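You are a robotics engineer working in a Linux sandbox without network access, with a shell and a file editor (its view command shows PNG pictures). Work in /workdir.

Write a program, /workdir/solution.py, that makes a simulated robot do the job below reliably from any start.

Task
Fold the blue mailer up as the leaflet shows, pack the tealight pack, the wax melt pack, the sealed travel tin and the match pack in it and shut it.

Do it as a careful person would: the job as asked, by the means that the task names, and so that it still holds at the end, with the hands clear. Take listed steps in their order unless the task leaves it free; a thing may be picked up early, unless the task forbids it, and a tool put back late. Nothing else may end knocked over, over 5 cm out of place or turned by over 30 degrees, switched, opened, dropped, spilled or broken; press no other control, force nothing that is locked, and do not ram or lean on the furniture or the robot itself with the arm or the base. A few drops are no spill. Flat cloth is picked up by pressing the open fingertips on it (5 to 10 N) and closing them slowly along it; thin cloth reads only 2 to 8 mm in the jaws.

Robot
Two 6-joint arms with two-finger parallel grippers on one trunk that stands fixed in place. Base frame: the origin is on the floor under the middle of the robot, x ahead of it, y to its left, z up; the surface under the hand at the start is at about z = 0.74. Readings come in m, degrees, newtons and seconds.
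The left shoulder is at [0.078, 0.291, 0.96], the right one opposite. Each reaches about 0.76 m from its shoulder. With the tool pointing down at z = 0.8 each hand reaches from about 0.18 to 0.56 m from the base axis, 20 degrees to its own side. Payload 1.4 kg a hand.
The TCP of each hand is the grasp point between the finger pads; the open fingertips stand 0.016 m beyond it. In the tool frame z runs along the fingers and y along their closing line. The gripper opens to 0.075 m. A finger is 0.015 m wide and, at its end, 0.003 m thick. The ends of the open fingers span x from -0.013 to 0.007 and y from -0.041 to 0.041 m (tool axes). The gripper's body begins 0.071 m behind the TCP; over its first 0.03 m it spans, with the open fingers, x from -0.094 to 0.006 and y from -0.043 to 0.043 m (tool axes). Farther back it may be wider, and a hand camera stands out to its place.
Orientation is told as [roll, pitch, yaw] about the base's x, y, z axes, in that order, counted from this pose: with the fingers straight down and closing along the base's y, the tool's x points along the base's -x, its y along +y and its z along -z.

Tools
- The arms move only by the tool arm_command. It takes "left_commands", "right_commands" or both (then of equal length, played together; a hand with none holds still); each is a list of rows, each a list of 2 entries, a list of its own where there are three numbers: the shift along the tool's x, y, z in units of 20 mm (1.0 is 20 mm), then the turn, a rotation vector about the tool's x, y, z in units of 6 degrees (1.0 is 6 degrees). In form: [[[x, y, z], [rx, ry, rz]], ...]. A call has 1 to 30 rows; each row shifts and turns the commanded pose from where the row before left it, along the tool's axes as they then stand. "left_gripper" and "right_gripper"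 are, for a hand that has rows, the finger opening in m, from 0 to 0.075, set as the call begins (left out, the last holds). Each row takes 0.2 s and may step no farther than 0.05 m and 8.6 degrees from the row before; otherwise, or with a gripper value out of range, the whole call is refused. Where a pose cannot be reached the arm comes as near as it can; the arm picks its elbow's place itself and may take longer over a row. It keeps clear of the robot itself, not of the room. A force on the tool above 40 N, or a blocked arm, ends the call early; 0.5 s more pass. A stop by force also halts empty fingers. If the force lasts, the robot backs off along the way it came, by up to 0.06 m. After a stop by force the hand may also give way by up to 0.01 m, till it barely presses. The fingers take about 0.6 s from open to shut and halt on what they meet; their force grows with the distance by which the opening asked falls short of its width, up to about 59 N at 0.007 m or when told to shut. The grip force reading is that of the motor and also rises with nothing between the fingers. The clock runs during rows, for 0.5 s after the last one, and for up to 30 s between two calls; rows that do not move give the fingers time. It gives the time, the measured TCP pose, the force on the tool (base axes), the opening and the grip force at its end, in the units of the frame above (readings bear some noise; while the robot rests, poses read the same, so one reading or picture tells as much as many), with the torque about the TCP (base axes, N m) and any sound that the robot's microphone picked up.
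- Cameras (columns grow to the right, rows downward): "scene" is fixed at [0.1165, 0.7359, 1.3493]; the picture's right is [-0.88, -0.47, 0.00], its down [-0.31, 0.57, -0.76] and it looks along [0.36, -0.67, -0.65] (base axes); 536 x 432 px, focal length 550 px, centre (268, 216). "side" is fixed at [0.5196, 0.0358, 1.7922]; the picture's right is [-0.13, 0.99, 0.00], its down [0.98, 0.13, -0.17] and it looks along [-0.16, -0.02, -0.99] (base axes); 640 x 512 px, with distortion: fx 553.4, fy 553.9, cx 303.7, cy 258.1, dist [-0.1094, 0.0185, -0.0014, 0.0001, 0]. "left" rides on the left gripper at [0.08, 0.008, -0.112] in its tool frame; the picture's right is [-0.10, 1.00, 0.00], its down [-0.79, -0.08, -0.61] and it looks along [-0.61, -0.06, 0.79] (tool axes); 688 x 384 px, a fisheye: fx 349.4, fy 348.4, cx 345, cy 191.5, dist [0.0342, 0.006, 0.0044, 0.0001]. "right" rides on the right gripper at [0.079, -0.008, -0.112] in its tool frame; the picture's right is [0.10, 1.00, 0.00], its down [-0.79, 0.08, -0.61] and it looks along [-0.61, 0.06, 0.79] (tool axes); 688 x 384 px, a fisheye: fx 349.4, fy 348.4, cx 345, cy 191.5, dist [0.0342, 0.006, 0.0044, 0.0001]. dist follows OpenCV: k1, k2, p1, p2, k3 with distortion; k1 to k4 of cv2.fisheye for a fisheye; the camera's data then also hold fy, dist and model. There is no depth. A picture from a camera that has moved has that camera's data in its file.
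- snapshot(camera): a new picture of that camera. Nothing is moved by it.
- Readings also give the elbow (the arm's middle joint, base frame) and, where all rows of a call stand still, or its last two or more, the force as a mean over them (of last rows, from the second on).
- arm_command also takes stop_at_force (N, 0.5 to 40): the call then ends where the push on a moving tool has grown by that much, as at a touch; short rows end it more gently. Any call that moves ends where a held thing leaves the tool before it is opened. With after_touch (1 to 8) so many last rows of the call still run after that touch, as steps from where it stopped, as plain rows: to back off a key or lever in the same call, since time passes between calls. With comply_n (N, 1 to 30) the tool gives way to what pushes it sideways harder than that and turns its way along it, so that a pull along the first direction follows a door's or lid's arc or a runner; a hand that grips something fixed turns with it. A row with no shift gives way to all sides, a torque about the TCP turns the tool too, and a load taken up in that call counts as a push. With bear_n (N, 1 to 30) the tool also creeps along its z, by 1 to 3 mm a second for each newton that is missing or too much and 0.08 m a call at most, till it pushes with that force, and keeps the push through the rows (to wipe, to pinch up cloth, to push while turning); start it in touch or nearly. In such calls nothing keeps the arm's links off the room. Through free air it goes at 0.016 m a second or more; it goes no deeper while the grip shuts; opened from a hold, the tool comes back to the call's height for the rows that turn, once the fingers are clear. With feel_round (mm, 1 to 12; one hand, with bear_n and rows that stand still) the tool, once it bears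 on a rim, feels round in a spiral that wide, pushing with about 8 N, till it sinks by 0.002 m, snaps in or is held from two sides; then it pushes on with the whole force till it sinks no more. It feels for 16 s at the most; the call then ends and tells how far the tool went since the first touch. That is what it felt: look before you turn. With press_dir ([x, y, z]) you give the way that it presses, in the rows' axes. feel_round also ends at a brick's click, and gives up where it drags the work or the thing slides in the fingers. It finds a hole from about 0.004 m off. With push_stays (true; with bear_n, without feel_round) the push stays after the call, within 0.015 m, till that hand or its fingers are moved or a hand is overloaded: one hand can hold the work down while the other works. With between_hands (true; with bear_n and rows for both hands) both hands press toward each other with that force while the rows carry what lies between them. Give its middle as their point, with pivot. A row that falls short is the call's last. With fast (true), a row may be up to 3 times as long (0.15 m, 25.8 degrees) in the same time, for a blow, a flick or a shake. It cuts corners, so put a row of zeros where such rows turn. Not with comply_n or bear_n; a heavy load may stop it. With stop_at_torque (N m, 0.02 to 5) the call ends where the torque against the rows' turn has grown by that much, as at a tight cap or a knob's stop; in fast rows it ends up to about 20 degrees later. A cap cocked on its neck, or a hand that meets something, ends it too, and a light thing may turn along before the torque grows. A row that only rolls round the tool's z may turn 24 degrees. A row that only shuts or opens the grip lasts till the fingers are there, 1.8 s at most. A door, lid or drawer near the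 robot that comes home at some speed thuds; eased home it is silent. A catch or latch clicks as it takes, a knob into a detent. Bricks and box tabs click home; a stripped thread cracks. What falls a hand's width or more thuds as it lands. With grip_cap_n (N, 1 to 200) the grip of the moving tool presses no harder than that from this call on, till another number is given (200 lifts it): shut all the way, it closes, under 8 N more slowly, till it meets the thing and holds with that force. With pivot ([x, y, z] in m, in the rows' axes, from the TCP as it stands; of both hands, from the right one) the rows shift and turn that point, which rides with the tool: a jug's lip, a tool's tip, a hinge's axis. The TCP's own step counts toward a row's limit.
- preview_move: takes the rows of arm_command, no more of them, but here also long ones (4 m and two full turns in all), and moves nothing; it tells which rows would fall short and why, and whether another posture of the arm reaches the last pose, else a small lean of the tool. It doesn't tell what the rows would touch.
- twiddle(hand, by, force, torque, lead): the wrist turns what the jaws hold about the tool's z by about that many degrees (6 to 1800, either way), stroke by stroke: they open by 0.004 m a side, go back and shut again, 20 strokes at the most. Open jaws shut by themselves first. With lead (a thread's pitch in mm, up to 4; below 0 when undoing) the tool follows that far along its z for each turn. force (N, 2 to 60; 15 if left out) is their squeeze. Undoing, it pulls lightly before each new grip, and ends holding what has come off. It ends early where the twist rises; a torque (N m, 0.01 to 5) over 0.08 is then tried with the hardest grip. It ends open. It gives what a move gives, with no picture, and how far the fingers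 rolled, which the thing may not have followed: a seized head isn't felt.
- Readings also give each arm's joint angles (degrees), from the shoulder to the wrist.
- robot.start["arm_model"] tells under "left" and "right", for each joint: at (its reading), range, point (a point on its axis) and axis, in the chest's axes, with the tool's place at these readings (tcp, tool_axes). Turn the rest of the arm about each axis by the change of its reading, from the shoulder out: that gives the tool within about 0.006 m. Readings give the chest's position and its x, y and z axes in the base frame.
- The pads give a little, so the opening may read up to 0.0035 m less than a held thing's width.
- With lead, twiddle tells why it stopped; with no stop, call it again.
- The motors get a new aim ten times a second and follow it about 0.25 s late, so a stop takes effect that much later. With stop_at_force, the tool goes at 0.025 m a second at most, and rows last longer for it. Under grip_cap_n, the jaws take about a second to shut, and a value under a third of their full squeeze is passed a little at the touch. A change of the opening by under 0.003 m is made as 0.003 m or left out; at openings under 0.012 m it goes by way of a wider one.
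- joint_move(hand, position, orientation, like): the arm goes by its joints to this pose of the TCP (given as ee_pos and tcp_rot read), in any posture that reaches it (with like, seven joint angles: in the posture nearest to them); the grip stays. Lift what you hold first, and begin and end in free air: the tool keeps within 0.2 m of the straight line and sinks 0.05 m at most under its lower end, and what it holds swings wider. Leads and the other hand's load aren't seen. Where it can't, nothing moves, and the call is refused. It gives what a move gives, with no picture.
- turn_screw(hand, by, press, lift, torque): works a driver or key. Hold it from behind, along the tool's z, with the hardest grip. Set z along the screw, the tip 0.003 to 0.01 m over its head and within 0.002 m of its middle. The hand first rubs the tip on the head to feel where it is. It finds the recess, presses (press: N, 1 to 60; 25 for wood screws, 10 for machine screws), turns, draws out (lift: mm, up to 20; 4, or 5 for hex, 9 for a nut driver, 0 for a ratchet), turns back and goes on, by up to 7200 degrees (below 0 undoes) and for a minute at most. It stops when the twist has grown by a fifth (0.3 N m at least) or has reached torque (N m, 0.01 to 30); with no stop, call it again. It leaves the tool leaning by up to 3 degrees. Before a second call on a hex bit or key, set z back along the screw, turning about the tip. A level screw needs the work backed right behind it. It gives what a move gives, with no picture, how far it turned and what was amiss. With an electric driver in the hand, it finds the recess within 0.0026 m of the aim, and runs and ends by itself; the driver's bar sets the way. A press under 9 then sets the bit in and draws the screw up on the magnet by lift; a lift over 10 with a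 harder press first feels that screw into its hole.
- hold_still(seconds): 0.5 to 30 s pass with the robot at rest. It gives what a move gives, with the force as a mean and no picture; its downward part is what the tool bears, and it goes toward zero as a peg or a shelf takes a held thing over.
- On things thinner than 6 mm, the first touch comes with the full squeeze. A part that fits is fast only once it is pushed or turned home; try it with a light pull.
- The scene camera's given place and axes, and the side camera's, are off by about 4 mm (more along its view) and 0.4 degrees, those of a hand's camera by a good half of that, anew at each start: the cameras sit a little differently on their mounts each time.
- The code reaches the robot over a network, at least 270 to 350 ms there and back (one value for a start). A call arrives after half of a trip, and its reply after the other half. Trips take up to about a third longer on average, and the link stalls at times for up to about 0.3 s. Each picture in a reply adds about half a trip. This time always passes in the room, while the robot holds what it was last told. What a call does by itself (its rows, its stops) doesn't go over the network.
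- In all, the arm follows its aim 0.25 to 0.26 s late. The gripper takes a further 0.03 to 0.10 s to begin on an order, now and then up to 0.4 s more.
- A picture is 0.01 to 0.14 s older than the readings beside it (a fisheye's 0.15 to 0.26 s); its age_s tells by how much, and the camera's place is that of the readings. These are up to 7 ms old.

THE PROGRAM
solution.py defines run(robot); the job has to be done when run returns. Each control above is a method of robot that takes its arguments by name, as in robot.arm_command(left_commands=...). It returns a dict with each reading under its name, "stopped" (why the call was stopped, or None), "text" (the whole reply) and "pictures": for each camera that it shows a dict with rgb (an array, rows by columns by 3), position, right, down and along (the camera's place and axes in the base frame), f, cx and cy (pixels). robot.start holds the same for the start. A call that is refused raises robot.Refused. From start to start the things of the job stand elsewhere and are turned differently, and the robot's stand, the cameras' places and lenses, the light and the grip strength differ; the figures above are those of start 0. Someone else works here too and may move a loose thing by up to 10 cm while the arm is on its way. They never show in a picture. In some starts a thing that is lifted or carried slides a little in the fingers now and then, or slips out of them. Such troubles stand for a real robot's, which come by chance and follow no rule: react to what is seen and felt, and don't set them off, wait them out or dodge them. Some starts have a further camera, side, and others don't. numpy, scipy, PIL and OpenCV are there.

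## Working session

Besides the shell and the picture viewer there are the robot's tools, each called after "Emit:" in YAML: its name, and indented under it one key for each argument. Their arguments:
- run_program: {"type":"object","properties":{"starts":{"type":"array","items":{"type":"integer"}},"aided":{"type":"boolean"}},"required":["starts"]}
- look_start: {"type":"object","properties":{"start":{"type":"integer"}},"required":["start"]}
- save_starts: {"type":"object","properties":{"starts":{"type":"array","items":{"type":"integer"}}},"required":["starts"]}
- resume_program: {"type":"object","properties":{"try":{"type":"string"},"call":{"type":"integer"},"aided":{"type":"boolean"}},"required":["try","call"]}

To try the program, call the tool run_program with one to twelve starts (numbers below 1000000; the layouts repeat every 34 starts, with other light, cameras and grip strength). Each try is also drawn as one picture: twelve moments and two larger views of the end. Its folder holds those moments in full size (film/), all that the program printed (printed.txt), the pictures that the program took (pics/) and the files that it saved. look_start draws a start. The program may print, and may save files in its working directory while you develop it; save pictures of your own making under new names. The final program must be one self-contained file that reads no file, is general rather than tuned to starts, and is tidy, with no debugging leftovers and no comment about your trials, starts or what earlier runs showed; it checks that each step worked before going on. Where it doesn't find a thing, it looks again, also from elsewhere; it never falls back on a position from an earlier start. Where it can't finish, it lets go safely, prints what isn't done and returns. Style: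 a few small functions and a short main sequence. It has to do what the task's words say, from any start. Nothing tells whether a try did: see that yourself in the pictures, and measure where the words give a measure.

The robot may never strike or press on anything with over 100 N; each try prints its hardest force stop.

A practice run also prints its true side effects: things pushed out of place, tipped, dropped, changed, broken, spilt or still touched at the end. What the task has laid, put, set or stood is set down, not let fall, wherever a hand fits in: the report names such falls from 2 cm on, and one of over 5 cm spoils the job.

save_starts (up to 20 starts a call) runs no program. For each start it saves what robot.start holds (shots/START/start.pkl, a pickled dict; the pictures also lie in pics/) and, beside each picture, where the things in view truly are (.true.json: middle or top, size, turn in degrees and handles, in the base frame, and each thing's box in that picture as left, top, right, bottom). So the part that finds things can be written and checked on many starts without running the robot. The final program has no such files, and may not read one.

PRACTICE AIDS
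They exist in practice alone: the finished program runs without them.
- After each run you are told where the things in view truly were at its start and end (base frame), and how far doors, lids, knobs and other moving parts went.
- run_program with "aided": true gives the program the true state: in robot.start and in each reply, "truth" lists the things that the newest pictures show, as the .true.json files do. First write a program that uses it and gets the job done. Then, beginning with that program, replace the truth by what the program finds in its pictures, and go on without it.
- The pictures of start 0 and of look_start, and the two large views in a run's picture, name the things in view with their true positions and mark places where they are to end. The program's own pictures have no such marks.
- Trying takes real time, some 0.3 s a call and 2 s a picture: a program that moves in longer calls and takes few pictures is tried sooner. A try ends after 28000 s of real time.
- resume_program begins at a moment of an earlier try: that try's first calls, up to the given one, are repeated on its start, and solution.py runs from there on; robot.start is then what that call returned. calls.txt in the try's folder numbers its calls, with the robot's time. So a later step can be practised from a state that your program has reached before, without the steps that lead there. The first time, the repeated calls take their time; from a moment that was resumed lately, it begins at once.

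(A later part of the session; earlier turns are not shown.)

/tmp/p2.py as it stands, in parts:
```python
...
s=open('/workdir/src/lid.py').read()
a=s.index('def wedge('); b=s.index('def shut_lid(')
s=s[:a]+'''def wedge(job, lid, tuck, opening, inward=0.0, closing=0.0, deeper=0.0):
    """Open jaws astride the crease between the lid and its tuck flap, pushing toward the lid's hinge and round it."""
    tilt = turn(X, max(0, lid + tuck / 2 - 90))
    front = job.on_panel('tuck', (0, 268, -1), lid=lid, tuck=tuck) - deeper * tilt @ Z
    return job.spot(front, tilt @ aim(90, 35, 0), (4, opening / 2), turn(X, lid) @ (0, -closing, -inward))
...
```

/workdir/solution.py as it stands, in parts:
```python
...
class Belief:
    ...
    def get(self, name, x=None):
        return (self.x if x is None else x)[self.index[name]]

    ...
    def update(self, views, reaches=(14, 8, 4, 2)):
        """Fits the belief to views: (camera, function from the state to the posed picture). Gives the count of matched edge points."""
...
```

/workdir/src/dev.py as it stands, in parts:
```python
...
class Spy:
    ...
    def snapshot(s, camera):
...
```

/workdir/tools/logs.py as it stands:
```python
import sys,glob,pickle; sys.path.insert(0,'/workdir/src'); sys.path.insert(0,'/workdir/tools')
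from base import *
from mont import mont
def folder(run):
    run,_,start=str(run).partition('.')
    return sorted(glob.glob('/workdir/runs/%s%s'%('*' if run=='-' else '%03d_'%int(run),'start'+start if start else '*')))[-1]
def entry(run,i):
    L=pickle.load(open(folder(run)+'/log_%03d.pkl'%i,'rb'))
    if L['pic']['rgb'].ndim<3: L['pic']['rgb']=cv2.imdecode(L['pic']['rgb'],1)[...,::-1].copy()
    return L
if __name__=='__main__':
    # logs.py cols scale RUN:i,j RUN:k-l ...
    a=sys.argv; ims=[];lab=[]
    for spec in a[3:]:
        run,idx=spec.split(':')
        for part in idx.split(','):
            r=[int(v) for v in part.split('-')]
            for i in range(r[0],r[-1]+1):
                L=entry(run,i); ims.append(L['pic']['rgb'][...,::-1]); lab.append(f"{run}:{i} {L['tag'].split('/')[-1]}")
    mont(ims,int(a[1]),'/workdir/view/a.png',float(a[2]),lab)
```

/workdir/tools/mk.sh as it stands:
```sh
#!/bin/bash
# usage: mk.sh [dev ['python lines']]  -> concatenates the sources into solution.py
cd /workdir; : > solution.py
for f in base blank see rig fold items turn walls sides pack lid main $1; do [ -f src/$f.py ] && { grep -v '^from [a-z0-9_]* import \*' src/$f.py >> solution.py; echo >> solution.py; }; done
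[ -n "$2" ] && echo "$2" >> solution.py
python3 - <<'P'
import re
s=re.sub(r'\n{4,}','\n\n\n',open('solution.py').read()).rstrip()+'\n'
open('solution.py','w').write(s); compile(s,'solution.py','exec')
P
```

View /workdir/view/a.png

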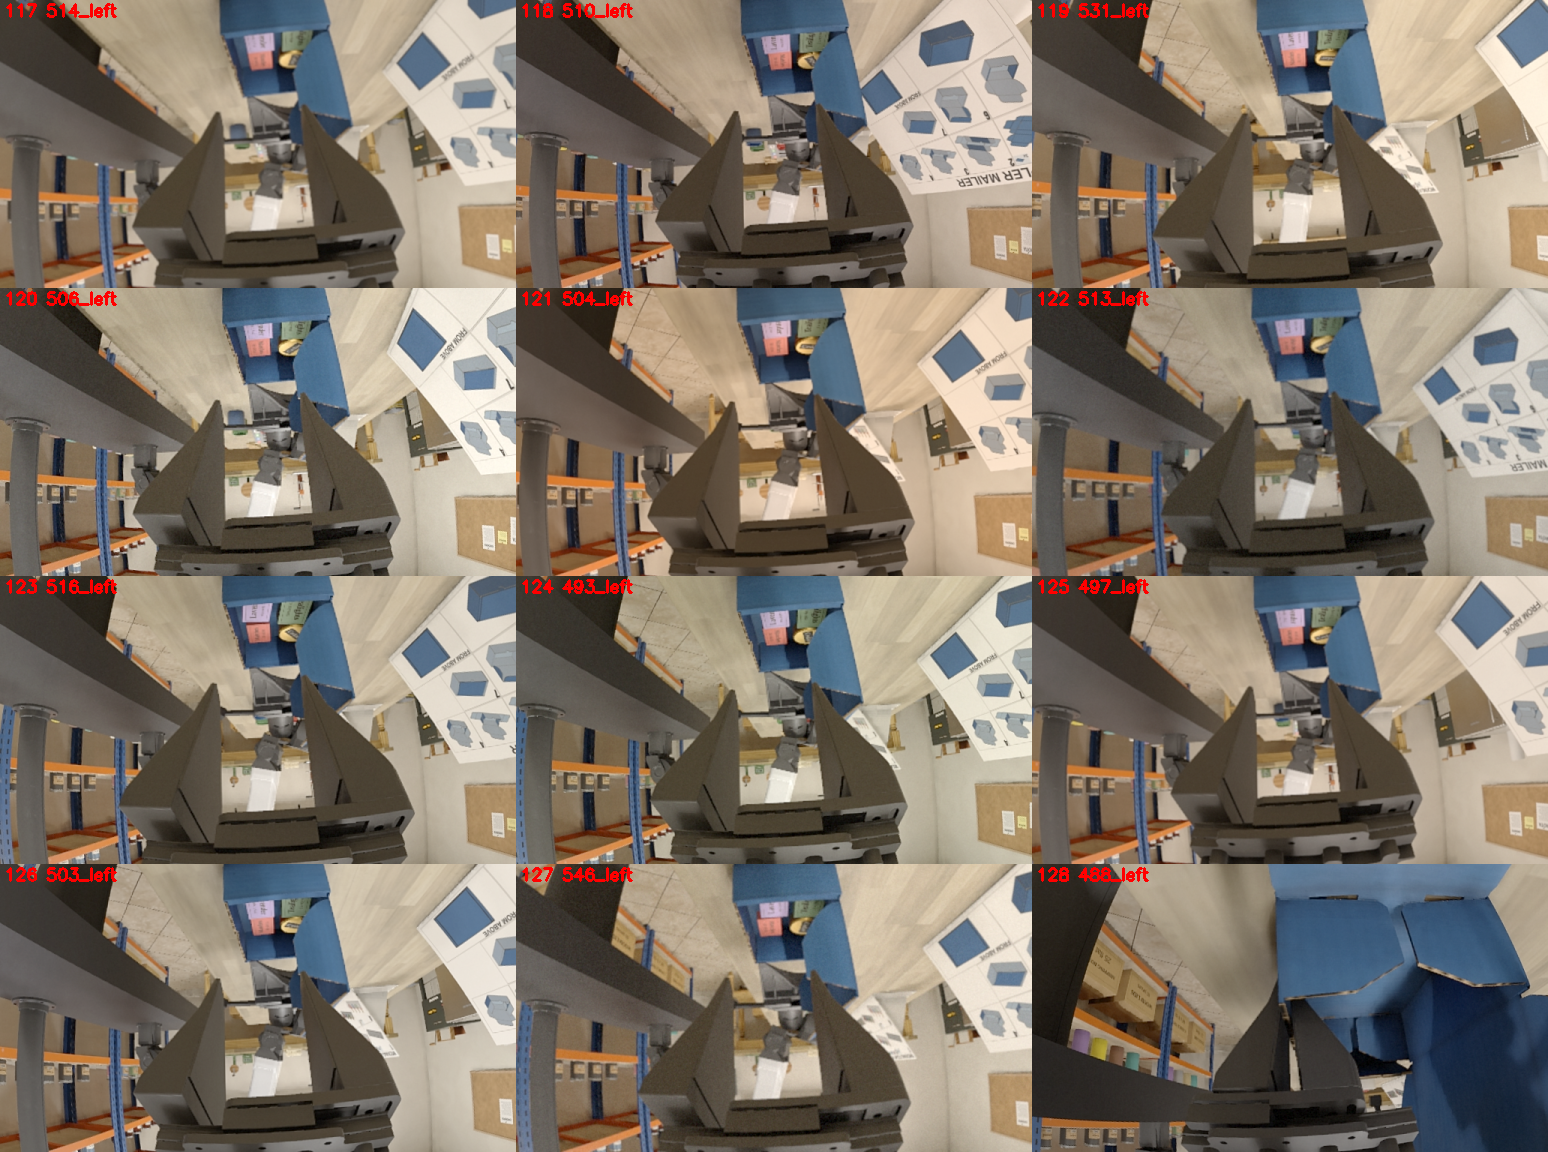

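```bash
cd /workdir && cat src/sides.py; grep -n joint_move runs/095_start128/calls.txt; ls runs/095_start128/pics | grep png | tail -75 | tr '\n' ' '
```

```text
from walls import *

GRASP = (-50, -58, 25), aim(-90, -30, 0)


def stand_by(job, side):
    s = 1 if side == job.worker else -1
    job.rig.move(**{side: job.spot((170 * s, -40, 110), aim(60 * s, 30 * s, 0))}, **TRAVEL)


def hand_over(job, worker):
    """Sets one hand to work, while the other holds the mailer down by its front wall."""
    if job.holding and job.worker == worker:
        return
    if job.holding:
        job.let_go(70, grip=40)
    job.sides(worker)
    stand_by(job, worker)
    job.pinch(*GRASP)
    job.bear(10)


def back_ear_arc(job, knots, leans):
    return Arc(job, 'bear', (134, 74, -5), lambda a: aim(*(np.interp(a, knots, lean) for lean in leans)), back=np.clip(job.angle('back'), 74, 86))


def fetch_back_ear(job):
    """Brings a back ear round to the front, with the hand laid low so that it keeps off the lid's wing."""
    arc = back_ear_arc(job, (-50, 10, 80), ((0, -10, -15), (53, 54, 54), (-20, -24, -30)))
    job.work([arc.spot(-50, shift=shift) for shift in ((45, 14, 35), (0, 10, 0))], grip=0, **TRAVEL)
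    job.sweep(arc, -50, 108, 1.2, stride=60)
    job.work([arc.spot(a) for a in (80, 50)] + [arc.spot(35, shift=(55, 0, 45))])


def fold_ear(job, ear):
    if ear == 'fear':
        arc, start, end, wide = Arc(job, ear, (132, -72, -5), aim(90, 32, 0)), np.clip(job.angle(ear) - 16, -40, -25), 158, 25
    else:
        fetch_back_ear(job)
        arc, start, end, wide = back_ear_arc(job, (35, 70, 110), ((105, 100, 92), (43, 38, 35), (-30, -28, -20))), 28, 170, 0
    job.work([arc.spot(start, shift=(50, -wide, 45)), arc.spot(start)], grip=0, **TRAVEL)
    job.sweep(arc, start, 145, 1.2, stride=62)
    job.work([arc.spot(end, 2.5)], step=0.008)
    job.rig.pause(2.5)
    job.work([arc.spot(a) for a in (120, 90, 60)] + [arc.spot(60, shift=(45, 0, 50))], step=0.02)
    job.expect(42, **{ear: 85})
    job.doubt(6 if ear == 'bear' else 0, 'back')
    job.look()


def fold_ears(job):
    face_robot(job)
    for worker in (job.worker, job.helper):
        for ear, least in (('bear', 85), ('fear', 65)):
            for _ in range(2):
                if job.belief.angles()[ear + worker] < least:
                    hand_over(job, worker)
                    fold_ear(job, ear)
            if job.belief.angles()[ear + worker] < least - 10:
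                raise Failed('an ear does not stay in')


def by_wing(job, point, pad, push=0.0):
    return job.spot(point, turn(X, -10) @ aim(92, 56, 0), pad, -push * Y)


def right_back(job):
    """Stands the back wall upright, with a finger behind the lid's wing."""
    astride = job.on_panel('wing', (98, 165, 0))[1] + 35
    upright = job.on_panel('wing', (98, 140, -1), back=92)[1]
    job.work([by_wing(job, (x, astride, 80), -37.5) for x in (150, 98)], grip=75, **TRAVEL)
    job.work([by_wing(job, (98, 78, 80), -37.5), by_wing(job, (98, upright, 80), -37.5, 1.5)], step=0.008, wait=4)
    job.work([by_wing(job, (x, 85, 80), -37.5) for x in (98, 160)], step=0.015)
    job.expect(4, back=86)
    job.doubt(4, 'lid')
    job.look()


def ease_wing(job):
    """Pushes the lid back by its wing till that is out of the side flap's way."""
    spare = 3 * job.rig.mishaps
    for y in (64, 76) if job.latched else (58,):
        if job.on_panel('wing', (108, 171, 2.5))[1] < 55 + spare:
            job.work([by_wing(job, (x, front, 112), 37.5) for x, front in ((165, 25), (108, 25), (108, 45))], grip=75, step=0.015)
            job.work([by_wing(job, (108, y + spare, 112), 37.5)], step=0.005, wait=3)
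            job.work([by_wing(job, (x, 25, 112), 37.5) for x in (108, 165)], step=0.015)
            job.expect(3, back=89 if job.latched else 88)
            job.doubt(6 * len(job.latched), 'lid')
            job.look()


def side_spot(job, x, z, lean, pad=0, force=(0, 0)):
    return job.spot((x, -15, z), aim(0, lean, np.interp(lean, (0, 30, 45), (-28, -25, 0))), pad, (force[0], 0, force[1]))


def roll_side(job):
    """Lifts a side flap from below, and rolls it over the ears between the open jaws."""
    def under(outer, roll, reach, lean, pad, force):
        return side_spot(job, *job.on_panel('inner', (reach, 0, -2), outer=outer, top=roll, inner=roll)[::2], lean, pad, force)
    job.work([side_spot(job, 265, 50, 45)], grip=0, **TRAVEL)
    job.heel(12)
    job.rig.move(**{job.worker: [side_spot(job, x, 10, 45) for x in (240, 185)]})
    job.bear(16)
    job.work([under(20, 4, 192, 45, 0, (-2, 1.5)), under(40, 7, 192, 45, 0, (-2, 1.5))], step=0.015)
    job.expect(8, outer=40, top=8, inner=7)
    job.look(0.005)
    if job.angle('outer') < 22:
        raise Failed('the finger is not under the side flap')
    stages = (55, 10, 194, 42, (-2, 1)), (80, 14, 194, 35, (-2, 0)), (90, 25, 192, 30, (-2, -1)), (90, 37, 190, 28, (-1, -2))
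    way = [under(*stage, 23, force) for *stage, force in stages]
    job.work(way, grip=46, step=0.015)
    job.expect(8, outer=85, top=30, inner=30)
    if job.lag(way[-1]) > 24:
        raise Failed('a side flap does not roll over')


def raise_side(job):
    """Stands a side flap up again that has been rolled and has sprung back."""
    job.expect(8, top=42, inner=66)
    job.work([side_spot(job, 200, 90, 40, -31), side_spot(job, 160, 33, 40, -31)], grip=62, **TRAVEL)
    job.work([side_spot(job, *stage, -31, (-2, 0)) for stage in ((146, 32, 37), (124, 35, 33), (108, 42, 31), (96, 44, 30))], step=0.012)


def curl_side(job):
    """Takes the inner wall down inside the ears with one finger."""
    if apart(job.rig.hands[job.helper].true(), job.holding[0])[0] > 0.011:
        job.look(0.01)
    job.work([side_spot(job, *stage, 23, (0, -3)) for stage in ((55, 63, 28), (53, 50, 15), (52, 38, 5), (52, 30, 0))], grip=46, step=0.008)
    job.expect(8, outer=90, top=68, inner=100)
    job.rolled.add(job.worker)


def latch_side(job):
    """Squeezes the double wall shut and pushes it down till its tabs click into the base. Tells whether they did."""
    clicks = job.rig.clicks
    job.work([side_spot(job, 79, 24, 0, 0, (0, -2))], grip=32, step=0.004)
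    job.work([side_spot(job, 80, 14, 0, 0, (0, -4))], step=0.006)
    if job.lag(side_spot(job, 80, 14, 0)) > 20:
        raise Failed('the jaws do not get down over a side wall')
    job.work([side_spot(job, 88, 12, 0)], grip=0, wait=4)
    for opening, down in ((7, 18), (8, 18), (8, 22), (9, 22), (6, 26)):
        if job.rig.clicks < clicks + 2:
            job.work([side_spot(job, 90, 14, 0)], grip=14, wait=1)
            job.work([side_spot(job, 90, 14, 0)], grip=opening, wait=2)
            job.work([side_spot(job, 90, 12, 0, 0, (0, -down))], step=0.008, wait=1)
            job.work([side_spot(job, 90, 12, 0)], step=0.008)
    job.work([side_spot(job, 90, 12, 0)], grip=35, wait=2)
    job.work([side_spot(job, 90, 80, 0), side_spot(job, 120, 110, 10)])
    return job.rig.clicks >= clicks + 2


def fold_sides(job):
    for worker in (job.worker, job.helper):
        if worker in job.latched:
            continue
        hand_over(job, worker)
        if not job.latched:
            carry(job, FACING)
            job.bear(10)
            job.look()
            right_back(job)
        if job.angle('outer') < 72 or job.angle('top') + job.angle('inner') < 150:
            ease_wing(job)
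            raise_side(job) if worker in job.rolled else roll_side(job)
            curl_side(job)
        else:
            job.work([side_spot(job, 75, z, 0) for z in (90, 45)], grip=46, step=0.015)
        if not latch_side(job):
            raise Failed('a side wall does not click home')
        job.latched.add(worker)
        job.expect(1, outer=90, top=80, inner=99, fear=90, bear=90, front=90, back=89)
        job.look()
    if job.holding:
        carry(job, NEARER)
        job.let_go(70, grip=40)
        job.look()
292:292 560.6 s joint_move
294:294 565.0 s joint_move
359:359 700.8 s joint_move
361:361 705.2 s joint_move
426:426 840.7 s joint_move
428:428 845.1 s joint_move
493:493 976.1 s joint_move
495:495 980.5 s joint_move
201_left.png 202_right.png 203_scene.png 221_left.png 222_right.png 223_scene.png 232_left.png 233_right.png 234_scene.png 240_left.png 241_right.png 242_scene.png 258_left.png 259_right.png 260_scene.png 268_left.png 269_right.png 270_scene.png 273_left.png 274_right.png 275_scene.png 279_left.png 280_right.png 281_scene.png 287_left.png 288_right.png 289_scene.png 330_left.png 331_right.png 332_scene.png 333_side.png 336_left.png 337_right.png 338_scene.png 344_left.png 345_right.png 346_scene.png 350_left.png 351_right.png 352_scene.png 356_left.png 357_right.png 358_scene.png 399_left.png 400_right.png 401_scene.png 402_side.png 405_left.png 406_right.png 407_scene.png 413_left.png 414_right.png 415_scene.png 419_left.png 420_right.png 421_scene.png 425_left.png 426_right.png 427_scene.png 468_left.png 469_right.png 470_scene.png 471_side.png 474_left.png 475_right.png 476_scene.png 482_left.png 483_right.png 484_scene.png 488_left.png 489_right.png 490_scene.png 494_left.png 495_right.png 496_scene.png 
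```

```bash
cd /workdir && python3 - <<'P'
import cv2, numpy as np
n=['273_left','274_right','275_scene','287_left','288_right','289_scene','330_left','331_right','333_side','356_left','357_right','402_side']
ims=[]
for k in n:
    im=cv2.imread('runs/095_start128/pics/%s.png'%k)
    if 'side' in k: im=cv2.resize(im[150:330,190:480],None,fx=2.1,fy=2.1,interpolation=cv2.INTER_CUBIC)
    if 'scene' in k: im=cv2.resize(im[100:320,90:440],None,fx=1.75,fy=1.75,interpolation=cv2.INTER_CUBIC)
    c=np.zeros((384,640,3),np.uint8); h,w=min(384,im.shape[0]),min(640,im.shape[1]); c[:h,:w]=im[:h,:w]; cv2.putText(c,k,(5,20),0,0.6,(0,255,255),2); ims.append(c)
cv2.imwrite('view/a.png',np.vstack([np.hstack(ims[i:i+3]) for i in range(0,12,3)]))
P
sed -n 255,295p runs/095_start128/calls.txt | awk '{printf "%s:%s:%s ", $1,$2,substr($4,1,3)}'
```

```text
255:475.4:sna 256:475.9:sna 257:476.5:sna 258:480.6:arm 259:483.5:arm 260:484.8:arm 261:486.4:arm 262:488.3:arm 263:489.6:arm 264:491.4:arm 265:494.6:arm 266:497.6:arm 267:498.9:arm 268:500.5:arm 269:503.8:arm 270:507.0:arm 271:508.2:arm 272:509.7:arm 273:513.6:arm 274:517.3:arm 275:518.6:arm 276:520.0:arm 277:523.8:arm 278:527.5:arm 279:528.8:arm 280:530.5:arm 281:534.7:arm 282:538.8:arm 283:540.4:arm 284:542.6:arm 285:544.1:arm 286:545.7:arm 287:549.2:arm 288:551.7:arm 289:553.5:arm 290:557.2:arm 291:559.5:arm 292:560.6:joi 293:563.9:arm 294:565.0:joi 295:565.3:sna 
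```

View /workdir/view/a.png

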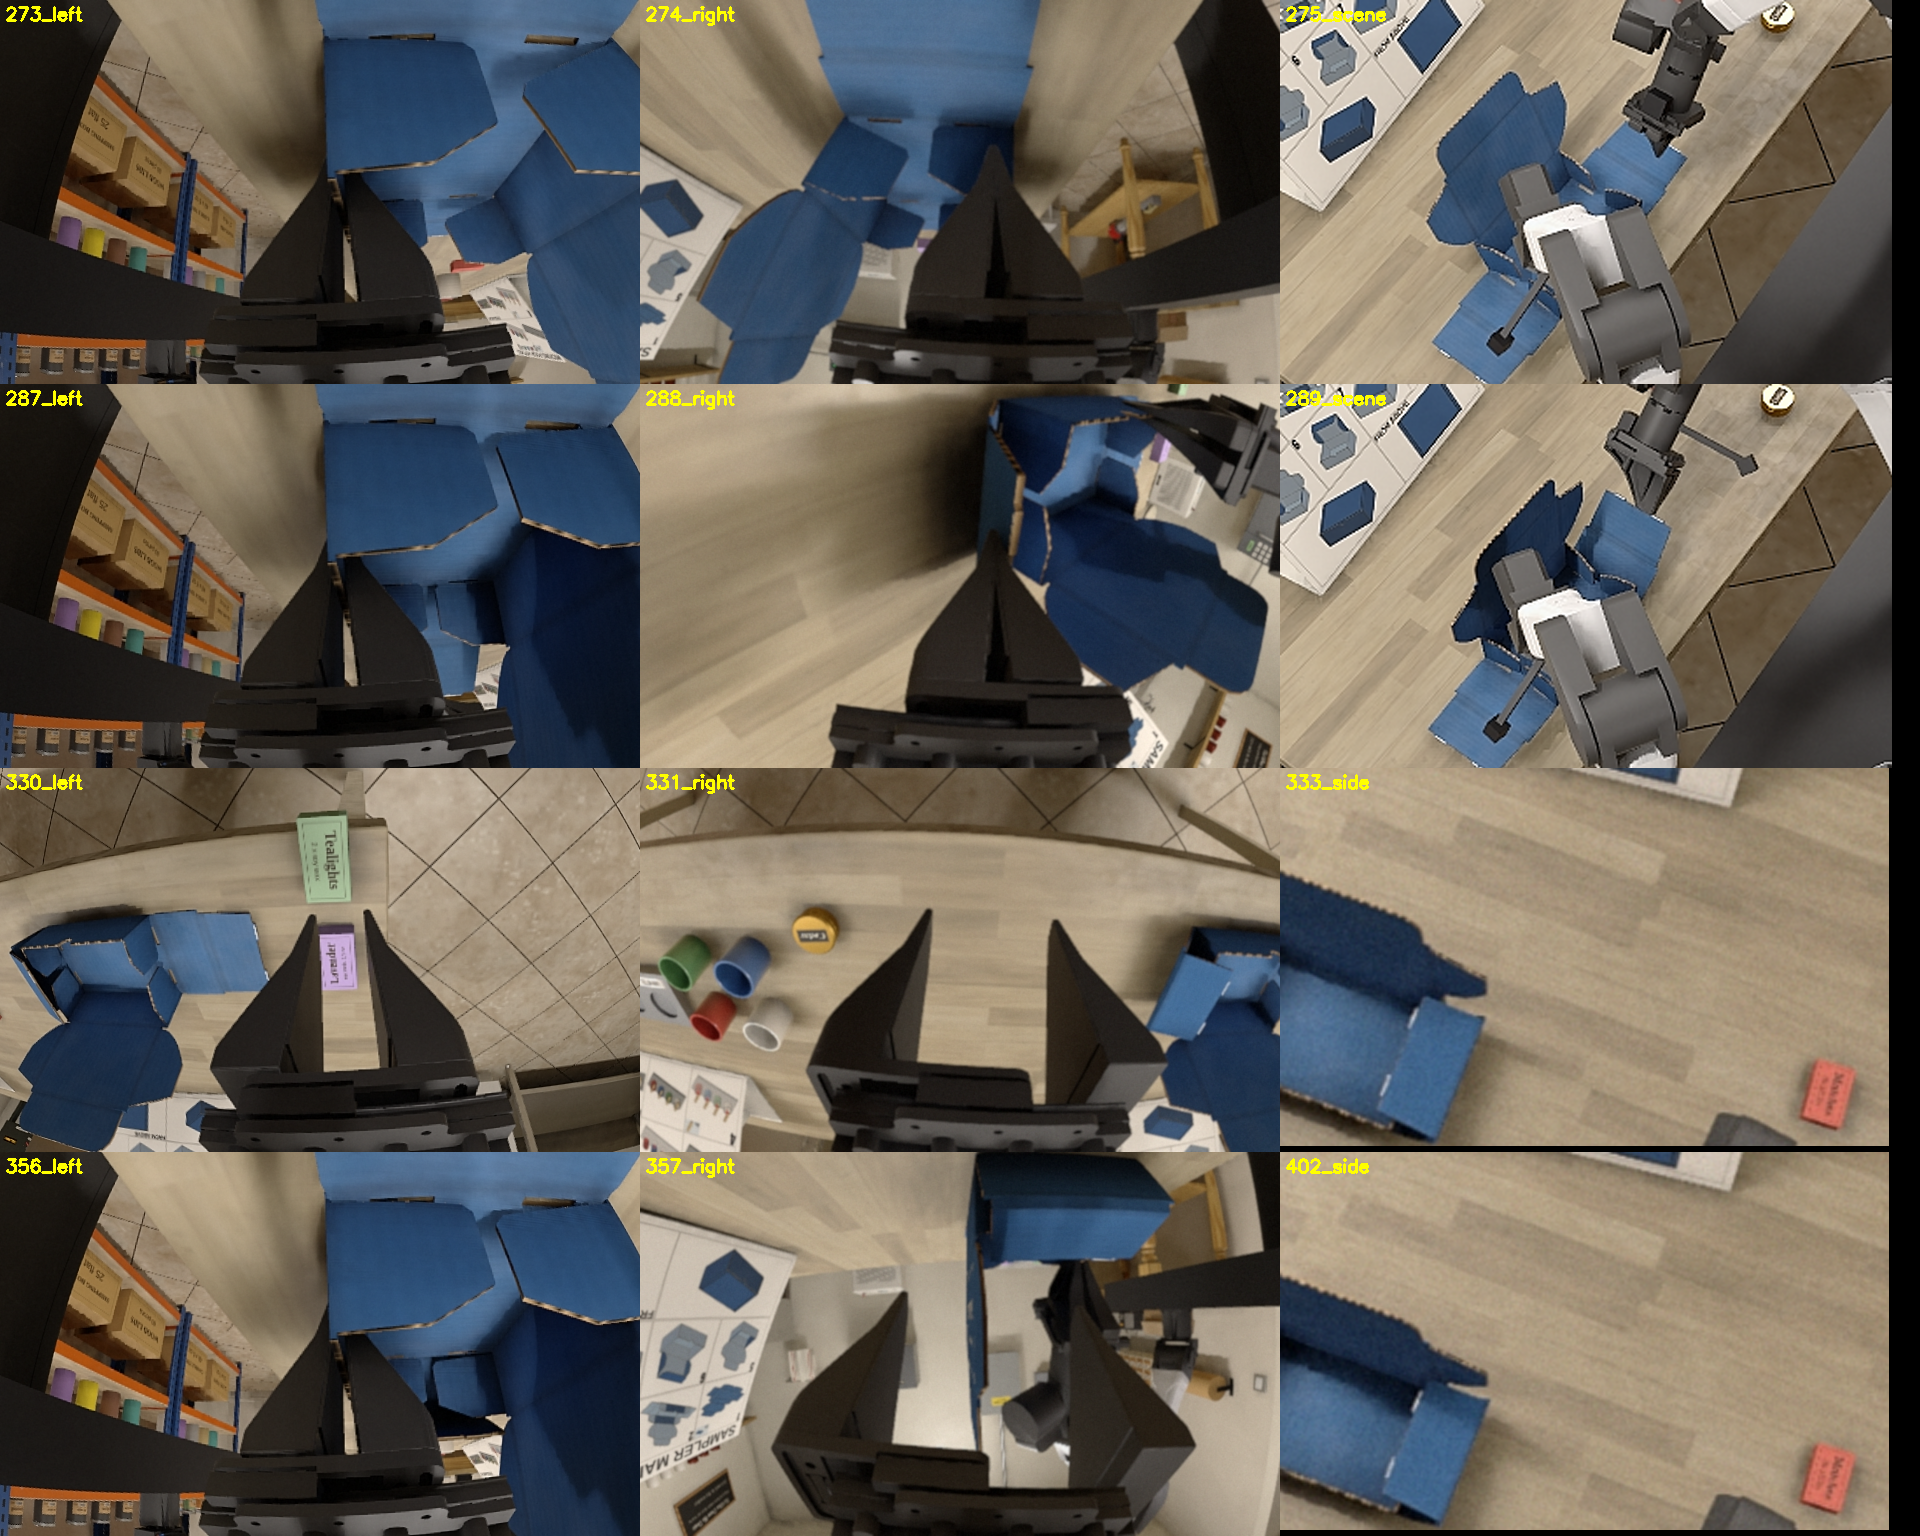

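```bash
cd /workdir && tools/mk.sh dev 'DEV.stop="fold_sides"; DEV.peeks=("latch_side",); DEV.cams=("side",)' && grep -n 'latch_side' runs/083_start95/log.txt | cut -c1-150 | head -34
```

```text
275: 498.9 c273   fold_sides/latch_side  | L -48 -59 26 e -4 1 1 F -0.1 -0.5 -17.4 w2.0 | R 81 -16 25 e 2 -1 1 F -0.2 0.8 -3.1 w29.9
276: 500.6 c274   fold_sides/latch_side  | L -48 -59 26 e -4 1 1 F -0.1 -0.5 -17.4 w2.0 | R 80 -17 12 e 0 -2 -2 F 0.2 -0.1 -3.3 w31.3
277: 502.4 c275   fold_sides/latch_side  | L -48 -59 26 e -4 1 1 F 0.0 -0.5 -17.5 w2.0 | R 91 -17 12 e 3 -2 0 F -0.4 0.5 -1.0 w8.5
278: 503.6 c276   fold_sides/latch_side  | L -49 -59 26 e -4 1 1 F -0.0 -0.5 -17.4 w2.0 | R 90 -17 12 e -0 -2 -2 F 0.3 -0.2 0.9 w12.6
279: 505.2 c277   fold_sides/latch_side  | L -49 -59 26 e -5 1 1 F 0.0 -0.5 -17.5 w2.0 | R 91 -17 12 e 1 -2 -2 F 0.1 -0.4 0.7 w8.7
280: 508.5 c278   fold_sides/latch_side  | L -49 -59 26 e -4 1 1 F 0.0 -0.5 -17.4 w2.0 | R 91 -18 12 e 1 -3 -0 F 0.0 0.6 -18.5 w8.7
281: 511.5 c279   fold_sides/latch_side  | L -49 -59 26 e -4 1 1 F 0.0 -0.5 -17.4 w2.0 | R 91 -17 12 e 1 -2 0 F -0.1 0.3 -0.5 w8.7
282: 512.7 c280   fold_sides/latch_side  | L -49 -59 26 e -4 1 1 F 0.0 -0.5 -17.5 w2.0 | R 90 -16 13 e -0 -1 -1 F 0.1 -0.2 0.6 w13.6
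283: 514.3 c281   fold_sides/latch_side  | L -49 -59 26 e -4 1 1 F 0.0 -0.5 -17.5 w2.0 | R 91 -16 13 e 1 -1 -1 F -0.1 -0.1 0.4 w9.2
284: 514.3 c282 !! fold_sides/latch_side  heard: click, click
285: 517.5 c282   fold_sides/latch_side  | L -49 -59 26 e -4 1 1 F 0.0 -0.5 -17.4 w2.0 | R 91 -17 9 e 1 -2 -3 F 0.4 -0.5 -16.0 w9.2
286: 520.5 c283   fold_sides/latch_side  | L -48 -59 26 e -4 1 1 F 0.0 -0.5 -17.5 w2.0 | R 92 -16 9 e 2 -1 -3 F 0.5 -1.1 2.3 w9.2
287: 522.2 c284   fold_sides/latch_side  | L -48 -59 26 e -4 1 1 F 0.0 -0.5 -17.5 w2.0 | R 91 -16 8 e 1 -1 -4 F 0.4 -1.0 2.2 w35.2
288: 524.4 c285   fold_sides/latch_side  | L -48 -59 26 e -4 1 1 F 0.0 -0.5 -17.5 w2.0 | R 120 -16 108 e -0 -1 -2 F 0.1 -0.4 1.0 w35.2
307: 565.8 c310   fold_sides/latch_side  | L 79 -14 29 e 0 1 5 F -0.1 0.9 -4.5 w31.8 | R -49 -62 28 e -3 -0 3 F 1.1 0.9 -18.5 w2.2
308: 567.5 c311   fold_sides/latch_side  | L 79 -15 15 e -1 -0 1 F 0.6 -0.4 -3.7 w31.8 | R -49 -62 28 e -3 -0 3 F 1.1 0.9 -18.5 w2.2
309: 569.3 c312   fold_sides/latch_side  | L 89 -16 15 e 1 -1 3 F -0.1 0.9 -1.9 w8.5 | R -49 -61 28 e -4 -0 3 F 1.1 0.8 -18.4 w2.2
310: 570.5 c313   fold_sides/latch_side  | L 90 -15 15 e 0 -0 1 F 0.0 0.5 -0.6 w14.5 | R -49 -61 28 e -4 -0 3 F 1.1 0.9 -18.5 w2.2
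311: 572.1 c314   fold_sides/latch_side  | L 90 -15 15 e 0 -0 1 F -0.1 0.3 -0.5 w8.7 | R -49 -61 28 e -3 -0 3 F 1.1 0.8 -18.4 w2.2
312: 575.4 c315   fold_sides/latch_side  | L 91 -15 16 e 1 -0 4 F 0.4 0.2 -20.5 w8.7 | R -49 -61 28 e -3 -0 3 F 1.1 0.8 -18.3 w2.2
313: 578.4 c316   fold_sides/latch_side  | L 89 -15 14 e -1 -0 2 F 0.0 0.4 -1.3 w8.7 | R -49 -61 28 e -3 -0 3 F 1.1 0.8 -18.4 w2.2
314: 579.6 c317   fold_sides/latch_side  | L 90 -15 15 e 0 0 1 F 0.2 -0.2 -0.1 w13.8 | R -49 -61 28 e -3 -0 3 F 1.1 0.8 -18.4 w2.2
315: 581.2 c318   fold_sides/latch_side  | L 90 -15 15 e 0 0 1 F 0.2 -0.1 -0.1 w9.2 | R -49 -61 28 e -3 -0 3 F 1.1 0.8 -18.4 w2.2
316: 581.2 c319 !! fold_sides/latch_side  heard: click, click
317: 584.4 c319   fold_sides/latch_side  | L 91 -18 6 e 1 -3 -6 F 1.2 -2.1 -14.2 w9.2 | R -49 -61 28 e -3 -0 3 F 1.1 0.8 -18.4 w2.2
318: 587.5 c320   fold_sides/latch_side  | L 91 -18 4 e 1 -3 -8 F 1.1 -1.6 5.1 w9.2 | R -49 -62 28 e -3 -0 3 F 1.1 0.9 -18.4 w2.2
319: 589.1 c321   fold_sides/latch_side  | L 91 -18 4 e 1 -3 -8 F 0.6 -1.6 4.8 w35.2 | R -49 -62 28 e -3 -0 3 F 1.1 0.8 -18.4 w2.2
320: 591.3 c322   fold_sides/latch_side  | L 120 -15 108 e -0 -0 -2 F 0.2 -0.6 1.1 w35.2 | R -48 -62 28 e -3 -0 3 F 1.1 0.8 -18.3 w2.2
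```

Emit:
run_program:
  starts: [128]
  aided: true

```text
start 128: the program ran to its end; ended at 614 s after 349 calls; force stops 0; side effects: none; picture: runs/096_start128/film.png
truly, at the start (base frame, m): blue mailer middle [0.469, -0.128, 0.741], turned -142.0 degrees; tealight pack middle [0.427, 0.141, 0.749], turned -77.0 degrees; blue mailer inside top [0.471, -0.131, 0.743], turned -142.0 degrees; wax melt pack middle [0.62, 0.143, 0.749], turned -128.0 degrees; sealed travel tin middle [0.395, -0.505, 0.75], turned -86.0 degrees; match pack middle [0.541, -0.435, 0.748], turned -177.0 degrees; blue mailer right inner wall middle [0.321, -0.242, 0.741], turned to 0.0 degrees (shut 90.0, open 0.0); blue mailer right wall top middle [0.346, -0.223, 0.741], turned to 0.0 degrees (shut 90.0, open 0.0); blue mailer right back ear middle [0.43, -0.267, 0.741], turned to 0.0 degrees (shut 90.0, open 0.0); blue mailer right outer wall middle [0.372, -0.203, 0.741], turned to -0.0 degrees (shut 90.0, open 0.0); blue mailer right lid wing middle [0.494, -0.33, 0.741], turned to 0.0 degrees (shut 90.0, open 0.0); blue mailer right front ear middle [0.324, -0.13, 0.741], turned to -0.0 degrees (shut 90.0, open 0.0); blue mailer back wall middle [0.523, -0.198, 0.741], turned to -0.0 degrees (shut 90.0, open 0.0); blue mailer lid middle [0.575, -0.266, 0.741], turned to -0.0 degrees (shut 90.0, open 0.0); blue mailer front wall middle [0.415, -0.059, 0.741], turned to 0.0 degrees (shut 90.0, open 0.0); blue mailer tuck flap middle [0.626, -0.332, 0.741], turned to -0.0 degrees (shut 90.0, open 0.0)
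truly, at the end (base frame, m): blue mailer middle [0.4, 0.003, 0.741], turned -90.0 degrees; tealight pack middle [0.313, 0.304, 0.749], turned 0.0 degrees; blue mailer inside top [0.404, 0.003, 0.743], turned -90.0 degrees; wax melt pack middle [0.425, 0.307, 0.749], turned -180.0 degrees; sealed travel tin middle [0.395, -0.505, 0.75], turned -86.0 degrees; match pack middle [0.541, -0.435, 0.748], turned -177.0 degrees; blue mailer left lid wing middle [0.46, 0.106, 0.858], turned to 0.0 degrees (shut 90.0, open 0.0); blue mailer left wall top middle [0.4, 0.093, 0.8], turned to 80.2 degrees (shut 90.0, open 0.0); blue mailer right wall top middle [0.399, -0.087, 0.8], turned to 80.7 degrees (shut 90.0, open 0.0); blue mailer front wall middle [0.341, 0.003, 0.77], turned to 90.8 degrees (shut 90.0, open 0.0); blue mailer left outer wall middle [0.4, 0.097, 0.771], turned to 89.6 degrees (shut 90.0, open 0.0); blue mailer left inner wall middle [0.4, 0.09, 0.772], turned to 99.0 degrees (shut 90.0, open 0.0); blue mailer right inner wall middle [0.399, -0.083, 0.772], turned to 98.5 degrees (shut 90.0, open 0.0); blue mailer left back ear middle [0.433, 0.093, 0.769], turned to 89.5 degrees (shut 90.0, open 0.0); blue mailer right outer wall middle [0.399, -0.09, 0.771], turned to 89.6 degrees (shut 90.0, open 0.0); blue mailer left front ear middle [0.367, 0.093, 0.769], turned to 89.5 degrees (shut 90.0, open 0.0)
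truly, parts that move: blue mailer right inner wall turns from 90 (shut) to 0 (open) degrees: 0 at the start, 0 to 109.8 on the way, 98.5 at the end; blue mailer right wall top turns from 90 (shut) to 0 (open) degrees: 0 at the start, 0 to 98.9 on the way, 80.7 at the end; blue mailer right back ear turns from 90 (shut) to 0 (open) degrees: 0 at the start, -43.2 to 172 on the way, 89.5 at the end; blue mailer right outer wall turns from 90 (shut) to 0 (open) degrees: -0 at the start, -0 to 90.6 on the way, 89.6 at the end; blue mailer right lid wing turns from 90 (shut) to 0 (open) degrees: 0 at the start, 0 to 2.8 on the way, 1.3 at the end; blue mailer right front ear turns from 90 (shut) to 0 (open) degrees: -0 at the start, -26.9 to 166.8 on the way, 89.5 at the end; blue mailer back wall turns from 90 (shut) to 0 (open) degrees: -0 at the start, -0 to 150.6 on the way, 89.4 at the end; blue mailer lid turns from 90 (shut) to 0 (open) degrees: -0 at the start, -14.2 to 38.8 on the way, 0.6 at the end
END 609.7
```

```bash
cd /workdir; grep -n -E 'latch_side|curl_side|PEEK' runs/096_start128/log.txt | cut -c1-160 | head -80
```

```text
256: 490.3 c260   fold_sides/curl_side  | L -48 -59 24 e -1 0 -1 F -0.2 1.1 -16.0 w2.2 | R 70 -13 30 e -5 2 0 F 1.1 -0.1 -2.2 w46.5
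257: 491.6 c261   fold_sides/latch_side  | L -48 -59 24 e -1 0 -1 F -0.2 1.2 -16.1 w2.2 | R 79 -12 29 e 0 3 5 F -0.9 1.5 -4.8 w30.5
258: 491.6 c262 #89 PEEK  at 418 4 271 err -6 -3 1 back=90(88) outerR=90(90) topR=68(99) innerR=100(49) bearR=100(94)
259: 493.8 c263   fold_sides/latch_side  | L -48 -59 24 e -1 0 -1 F -0.2 1.1 -16.0 w2.2 | R 79 -15 13 e -1 -0 -1 F -0.0 0.5 -3.9 w30.5
260: 493.8 c264 #90 PEEK  at 418 4 271 err -6 -3 1 innerR=100(58)
261: 496.1 c265   fold_sides/latch_side  | L -48 -59 24 e -1 1 -1 F -0.1 1.1 -16.1 w2.2 | R 89 -14 13 e 1 1 1 F -0.4 0.9 -1.2 w8.4
262: 496.1 c266 #91 PEEK  at 418 4 271 err -7 -4 -0 topR=68(72) innerR=100(108) fearR=82(90) bearR=100(90)
263: 497.9 c267   fold_sides/latch_side  | L -48 -59 24 e -1 1 -1 F -0.1 1.1 -16.1 w2.2 | R 88 -14 13 e -2 1 -1 F -0.1 -0.2 0.6 w14.3
264: 497.9 c268 #92 PEEK  at 418 4 271 err -7 -4 -0
265: 499.9 c269   fold_sides/latch_side  | L -48 -59 24 e -1 1 -1 F -0.1 1.1 -16.1 w2.2 | R 89 -13 13 e -1 2 -1 F 0.0 -0.2 0.8 w8.7
266: 499.9 c270 #93 PEEK  at 418 4 271 err -7 -4 -0
267: 503.8 c271   fold_sides/latch_side  | L -48 -59 24 e -1 1 -1 F -0.2 1.1 -16.0 w2.2 | R 89 -14 13 e -1 1 1 F -0.1 0.6 -18.4 w8.7
268: 503.8 c272 #94 PEEK  at 418 4 271 err -7 -3 -0
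269: 507.4 c273   fold_sides/latch_side  | L -48 -59 24 e -1 1 -1 F -0.1 1.1 -16.1 w2.2 | R 89 -13 13 e -1 2 1 F -0.0 0.2 -0.4 w8.7
270: 507.4 c274 #95 PEEK  at 418 4 271 err -7 -3 -0
271: 509.2 c275   fold_sides/latch_side  | L -48 -59 24 e -1 1 -1 F -0.1 1.1 -16.1 w2.2 | R 91 -14 13 e 1 1 -1 F 0.1 -0.2 0.9 w13.7
272: 509.2 c276 #96 PEEK  at 418 4 271 err -7 -3 -0
273: 511.4 c277   fold_sides/latch_side  | L -48 -59 24 e -1 1 -1 F -0.1 1.1 -16.1 w2.2 | R 90 -14 13 e -0 1 -1 F 0.3 -0.4 1.1 w9.0
274: 511.4 c278 #97 PEEK  at 418 4 271 err -7 -3 -0
275: 511.4 c279 !! fold_sides/latch_side  heard: click, click
276: 515.4 c279   fold_sides/latch_side  | L -48 -59 24 e -1 1 -1 F -0.1 1.1 -16.0 w2.2 | R 89 -16 10 e -1 -1 -2 F 0.4 0.0 -16.8 w9.2
277: 515.4 c280 #98 PEEK  at 418 4 271 err -7 -3 -0 topR=68(81) innerR=100(100)
278: 519.1 c281   fold_sides/latch_side  | L -48 -59 24 e -1 1 -1 F -0.1 1.1 -16.1 w2.2 | R 89 -15 10 e -1 0 -2 F 0.4 -0.1 1.2 w9.0
279: 519.1 c282 #99 PEEK  at 418 4 271 err -7 -3 -0
280: 521.3 c283   fold_sides/latch_side  | L -48 -59 24 e -1 1 -1 F -0.1 1.1 -16.1 w2.2 | R 89 -14 10 e -1 1 -2 F 0.4 -0.1 1.2 w35.0
281: 521.3 c284 #100 PEEK  at 418 4 271 err -7 -3 -0
282: 524.2 c285   fold_sides/latch_side  | L -48 -59 24 e -1 1 -1 F -0.1 1.1 -16.1 w2.2 | R 118 -13 107 e -2 2 -3 F -0.1 -0.5 1.9 w35.0
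283: 524.2 c286 #101 PEEK  at 418 4 271 err -7 -3 -0
301: 565.1 c310   fold_sides/curl_side  | L 73 -12 28 e -2 3 -2 F 1.0 -0.6 -1.0 w46.2 | R -47 -61 27 e -2 1 2 F 0.9 0.8 -17.5 w2.2
302: 566.4 c311   fold_sides/latch_side  | L 83 -12 23 e 4 3 -1 F -0.5 0.2 -1.6 w28.8 | R -47 -61 27 e -2 1 2 F 0.9 0.8 -17.5 w2.2
303: 566.4 c312 #111 PEEK  at 422 2 271 err -8 -1 -0 outerL=90(90) topL=68(99) innerL=100(52) bearL=99(94)
304: 568.4 c313   fold_sides/latch_side  | L 79 -15 11 e -1 -0 -3 F 0.0 -0.0 -2.4 w31.9 | R -47 -61 27 e -2 1 2 F 0.9 0.8 -17.5 w2.2
305: 568.4 c314 #112 PEEK  at 422 2 271 err -8 -1 -0 innerL=100(57)
306: 570.8 c315   fold_sides/latch_side  | L 92 -14 11 e 4 1 -1 F -0.7 -0.0 0.1 w8.4 | R -48 -61 27 e -3 1 2 F 0.9 0.8 -17.5 w2.2
307: 570.8 c316 #113 PEEK  at 422 2 271 err -9 -1 1 topL=68(69) innerL=100(111) fearL=78(90) bearL=99(90)
308: 572.8 c317   fold_sides/latch_side  | L 90 -14 11 e 0 1 -3 F -0.2 -0.5 1.6 w14.6 | R -48 -61 27 e -3 1 2 F 0.9 0.8 -17.5 w2.2
309: 572.8 c318 #114 PEEK  at 422 2 271 err -9 -1 1 innerL=100(105)
310: 575.0 c319   fold_sides/latch_side  | L 92 -13 11 e 2 2 -3 F -0.3 -1.1 1.9 w8.7 | R -48 -61 27 e -3 1 2 F 0.9 0.8 -17.5 w2.2
311: 575.0 c320 #115 PEEK  at 422 2 271 err -9 -1 1 innerL=100(111)
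312: 578.8 c321   fold_sides/latch_side  | L 90 -16 11 e 0 -1 -1 F 0.1 0.8 -17.5 w8.7 | R -48 -61 27 e -3 1 2 F 0.9 0.8 -17.5 w2.2
313: 578.8 c322 #116 PEEK  at 422 2 271 err -9 -1 1
314: 582.4 c323   fold_sides/latch_side  | L 93 -13 11 e 3 2 -1 F -0.3 -0.3 0.7 w8.4 | R -48 -61 27 e -3 1 2 F 0.9 0.8 -17.5 w2.2
315: 582.4 c324 #117 PEEK  at 422 2 271 err -9 -1 1
316: 584.2 c325   fold_sides/latch_side  | L 92 -13 11 e 2 2 -3 F -0.2 -1.0 1.8 w13.4 | R -48 -61 27 e -3 1 2 F 0.9 0.8 -17.5 w2.2
317: 584.2 c326 #118 PEEK  at 422 2 271 err -9 -1 1 innerL=100(108)
318: 586.2 c327   fold_sides/latch_side  | L 92 -13 11 e 2 2 -3 F -0.1 -0.8 1.9 w9.0 | R -48 -61 27 e -3 1 2 F 0.9 0.8 -17.5 w2.2
319: 586.2 c328 #119 PEEK  at 422 2 271 err -9 -1 -0
320: 586.2 c329 !! fold_sides/latch_side  heard: click, click
321: 590.0 c329   fold_sides/latch_side  | L 91 -15 9 e 1 -0 -3 F 0.5 0.1 -15.9 w9.0 | R -47 -61 27 e -3 1 2 F 0.9 0.7 -17.4 w2.2
322: 590.0 c330 #120 PEEK  at 422 2 271 err -9 -1 -0 topL=68(80) innerL=100(100)
323: 593.6 c331   fold_sides/latch_side  | L 92 -13 9 e 2 2 -3 F 0.1 -1.3 2.5 w9.0 | R -48 -61 27 e -3 1 2 F 0.9 0.7 -17.5 w2.2
324: 593.6 c332 #121 PEEK  at 422 2 271 err -9 -1 -0
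325: 596.3 c333   fold_sides/latch_side  | L 92 -14 9 e 2 1 -3 F 0.1 -1.3 2.4 w35.0 | R -48 -61 27 e -3 1 2 F 0.9 0.7 -17.5 w2.2
326: 596.3 c334 #122 PEEK  at 422 2 271 err -9 -1 -0
327: 599.1 c335   fold_sides/latch_side  | L 120 -13 106 e 0 2 -4 F 0.3 -1.1 2.4 w35.0 | R -48 -61 27 e -3 1 2 F 0.9 0.7 -17.5 w2.2
328: 599.1 c336 #123 PEEK  at 422 2 271 err -9 -1 -0
335: 609.7 c349 #132 PEEK end at 393 2 270 err -7 -1 -0 front=90(91) back=89(?) lid=1(?) outerL=89(90) topL=80(80) innerL=99(99) fearL=90(90) bearL=90(90) outer
```

```bash
cd /workdir && cat tools/replay.py | head -40; cat > /tmp/probe.py <<'P'
import numpy as np
def run(robot):
    T = {}
    s = robot.start
    for cam in ('side', 'left', 'right'):
        r = robot.snapshot(camera=cam)
        T.update({t['name']: t for t in r.get('truth') or []})
    print({k[12:]: t['now'] for k, t in T.items() if 'now' in t}, T.get('blue mailer'))
    print({k: s[k] for k in ('clock', 'left_ee_pos', 'left_tcp_rot', 'left_grip_width', 'left_wrist_force', 'right_ee_pos', 'right_tcp_rot', 'right_grip_width', 'right_wrist_force')})
P
cp /tmp/probe.py solution.py
```

```text
"""Offline replay of a look: job=load(run, ids); job.look(); show(job)"""
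import sys,glob,pickle; sys.path.insert(0,'/workdir/src'); sys.path.insert(0,'/workdir/tools')
from main import *
from logs import entry,folder
SHORT = {'front wall': 'front', 'back wall': 'back', 'lid': 'lid', 'tuck flap': 'tuck'}
for _s, _n in (('L', 'left'), ('R', 'right')):
    for _k, _v in {'front ear': 'fear', 'back ear': 'bear', 'outer wall': 'outer', 'wall top': 'top', 'inner wall': 'inner', 'lid wing': 'wing'}.items(): SHORT[_n + ' ' + _k] = _v + _s
def upgrade(x, cov):
    if len(x) < len(Belief().x):
        x, cov = np.insert(x, 3, 0), np.insert(np.insert(cov, 3, 0, 0), 3, 0, 1); cov[3, 3] = 0.0025
    return x, cov
def load(run,ids):
    E=[entry(run,i) for i in ids]; S=pickle.load(open(sorted(glob.glob(folder(run)+'/state_*_c*.pkl'))[0],'rb'))
    rig=Rig.__new__(Rig); rig.belief=Belief(); rig.belief.x,rig.belief.cov=upgrade(E[0]['x'].copy(),E[0]['cov'].copy()); rig.hands={}; rig.fixed=S['fixed']
    for h,(cmd,mount,shift,kin) in S['H'].items():
        H=rig.hands[h]=Hand.__new__(Hand); H.rig,H.name,H.mount,H.shift=rig,NAME[h],mount,shift; H.kin=Kin.__new__(Kin); H.kin.__dict__.update(kin)
    V={}
    for L in E:
        c=L['cam']; pic=dict(L['raw'],rgb=L['pic']['rgb'])
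        if L['q'] is None: pic['robot']=[project(pic,apply(T,BULK)) for T in L['true'].values()]
        if L['q'] is None: V[c]=(lambda pic,c:lambda x:posed(pic,camera_pose(pic)@twist(rig.belief.get(c,x))))(pic,c)
        else:
            H=rig.hands[c[0].upper()]; pic['robot']=L['pic'].get('fingers') or L['pic']['robot']
            V[c]=(lambda pic,H,q:lambda x:posed(pic,H.corrected(q,x)@twist(rig.belief.get('jitter',x))@pose(-H.shift)@H.mount))(pic,H,L['q'])
    rig.view=lambda c:(c,V[c]); job=Job(rig); job.cams=tuple(V); T={}
    for L in E: T.update({t['name']:t for t in L['truth'] or []})
    job.T=T; job.A={SHORT[k[12:]]:t['now'] for k,t in T.items() if k[12:] in SHORT and 'now' in t}; return job
def show(job,*names):
    B=job.belief; m=job.T.get('blue mailer'); p=B.get('place'); a=B.angles()
    return ('err %.0f %.0f %.0f tilt %s '%(*(p[:2]-m['centre'][:2])*1000,(np.degrees(p[2])-m['yaw']+180)%360-180,m['tilt']) if m else '')+' '.join('%s=%.0f(%s)'%(n,a[n],'%.0f'%job.A[n] if n in job.A else '?') for n in names)
def looks(run,pattern):
    import re
    for l in open(folder(run)+'/log.txt'):
        m=re.search(r'#(\d+) LOOK \S*'+pattern,l)
        if m: yield int(m.group(1))
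```

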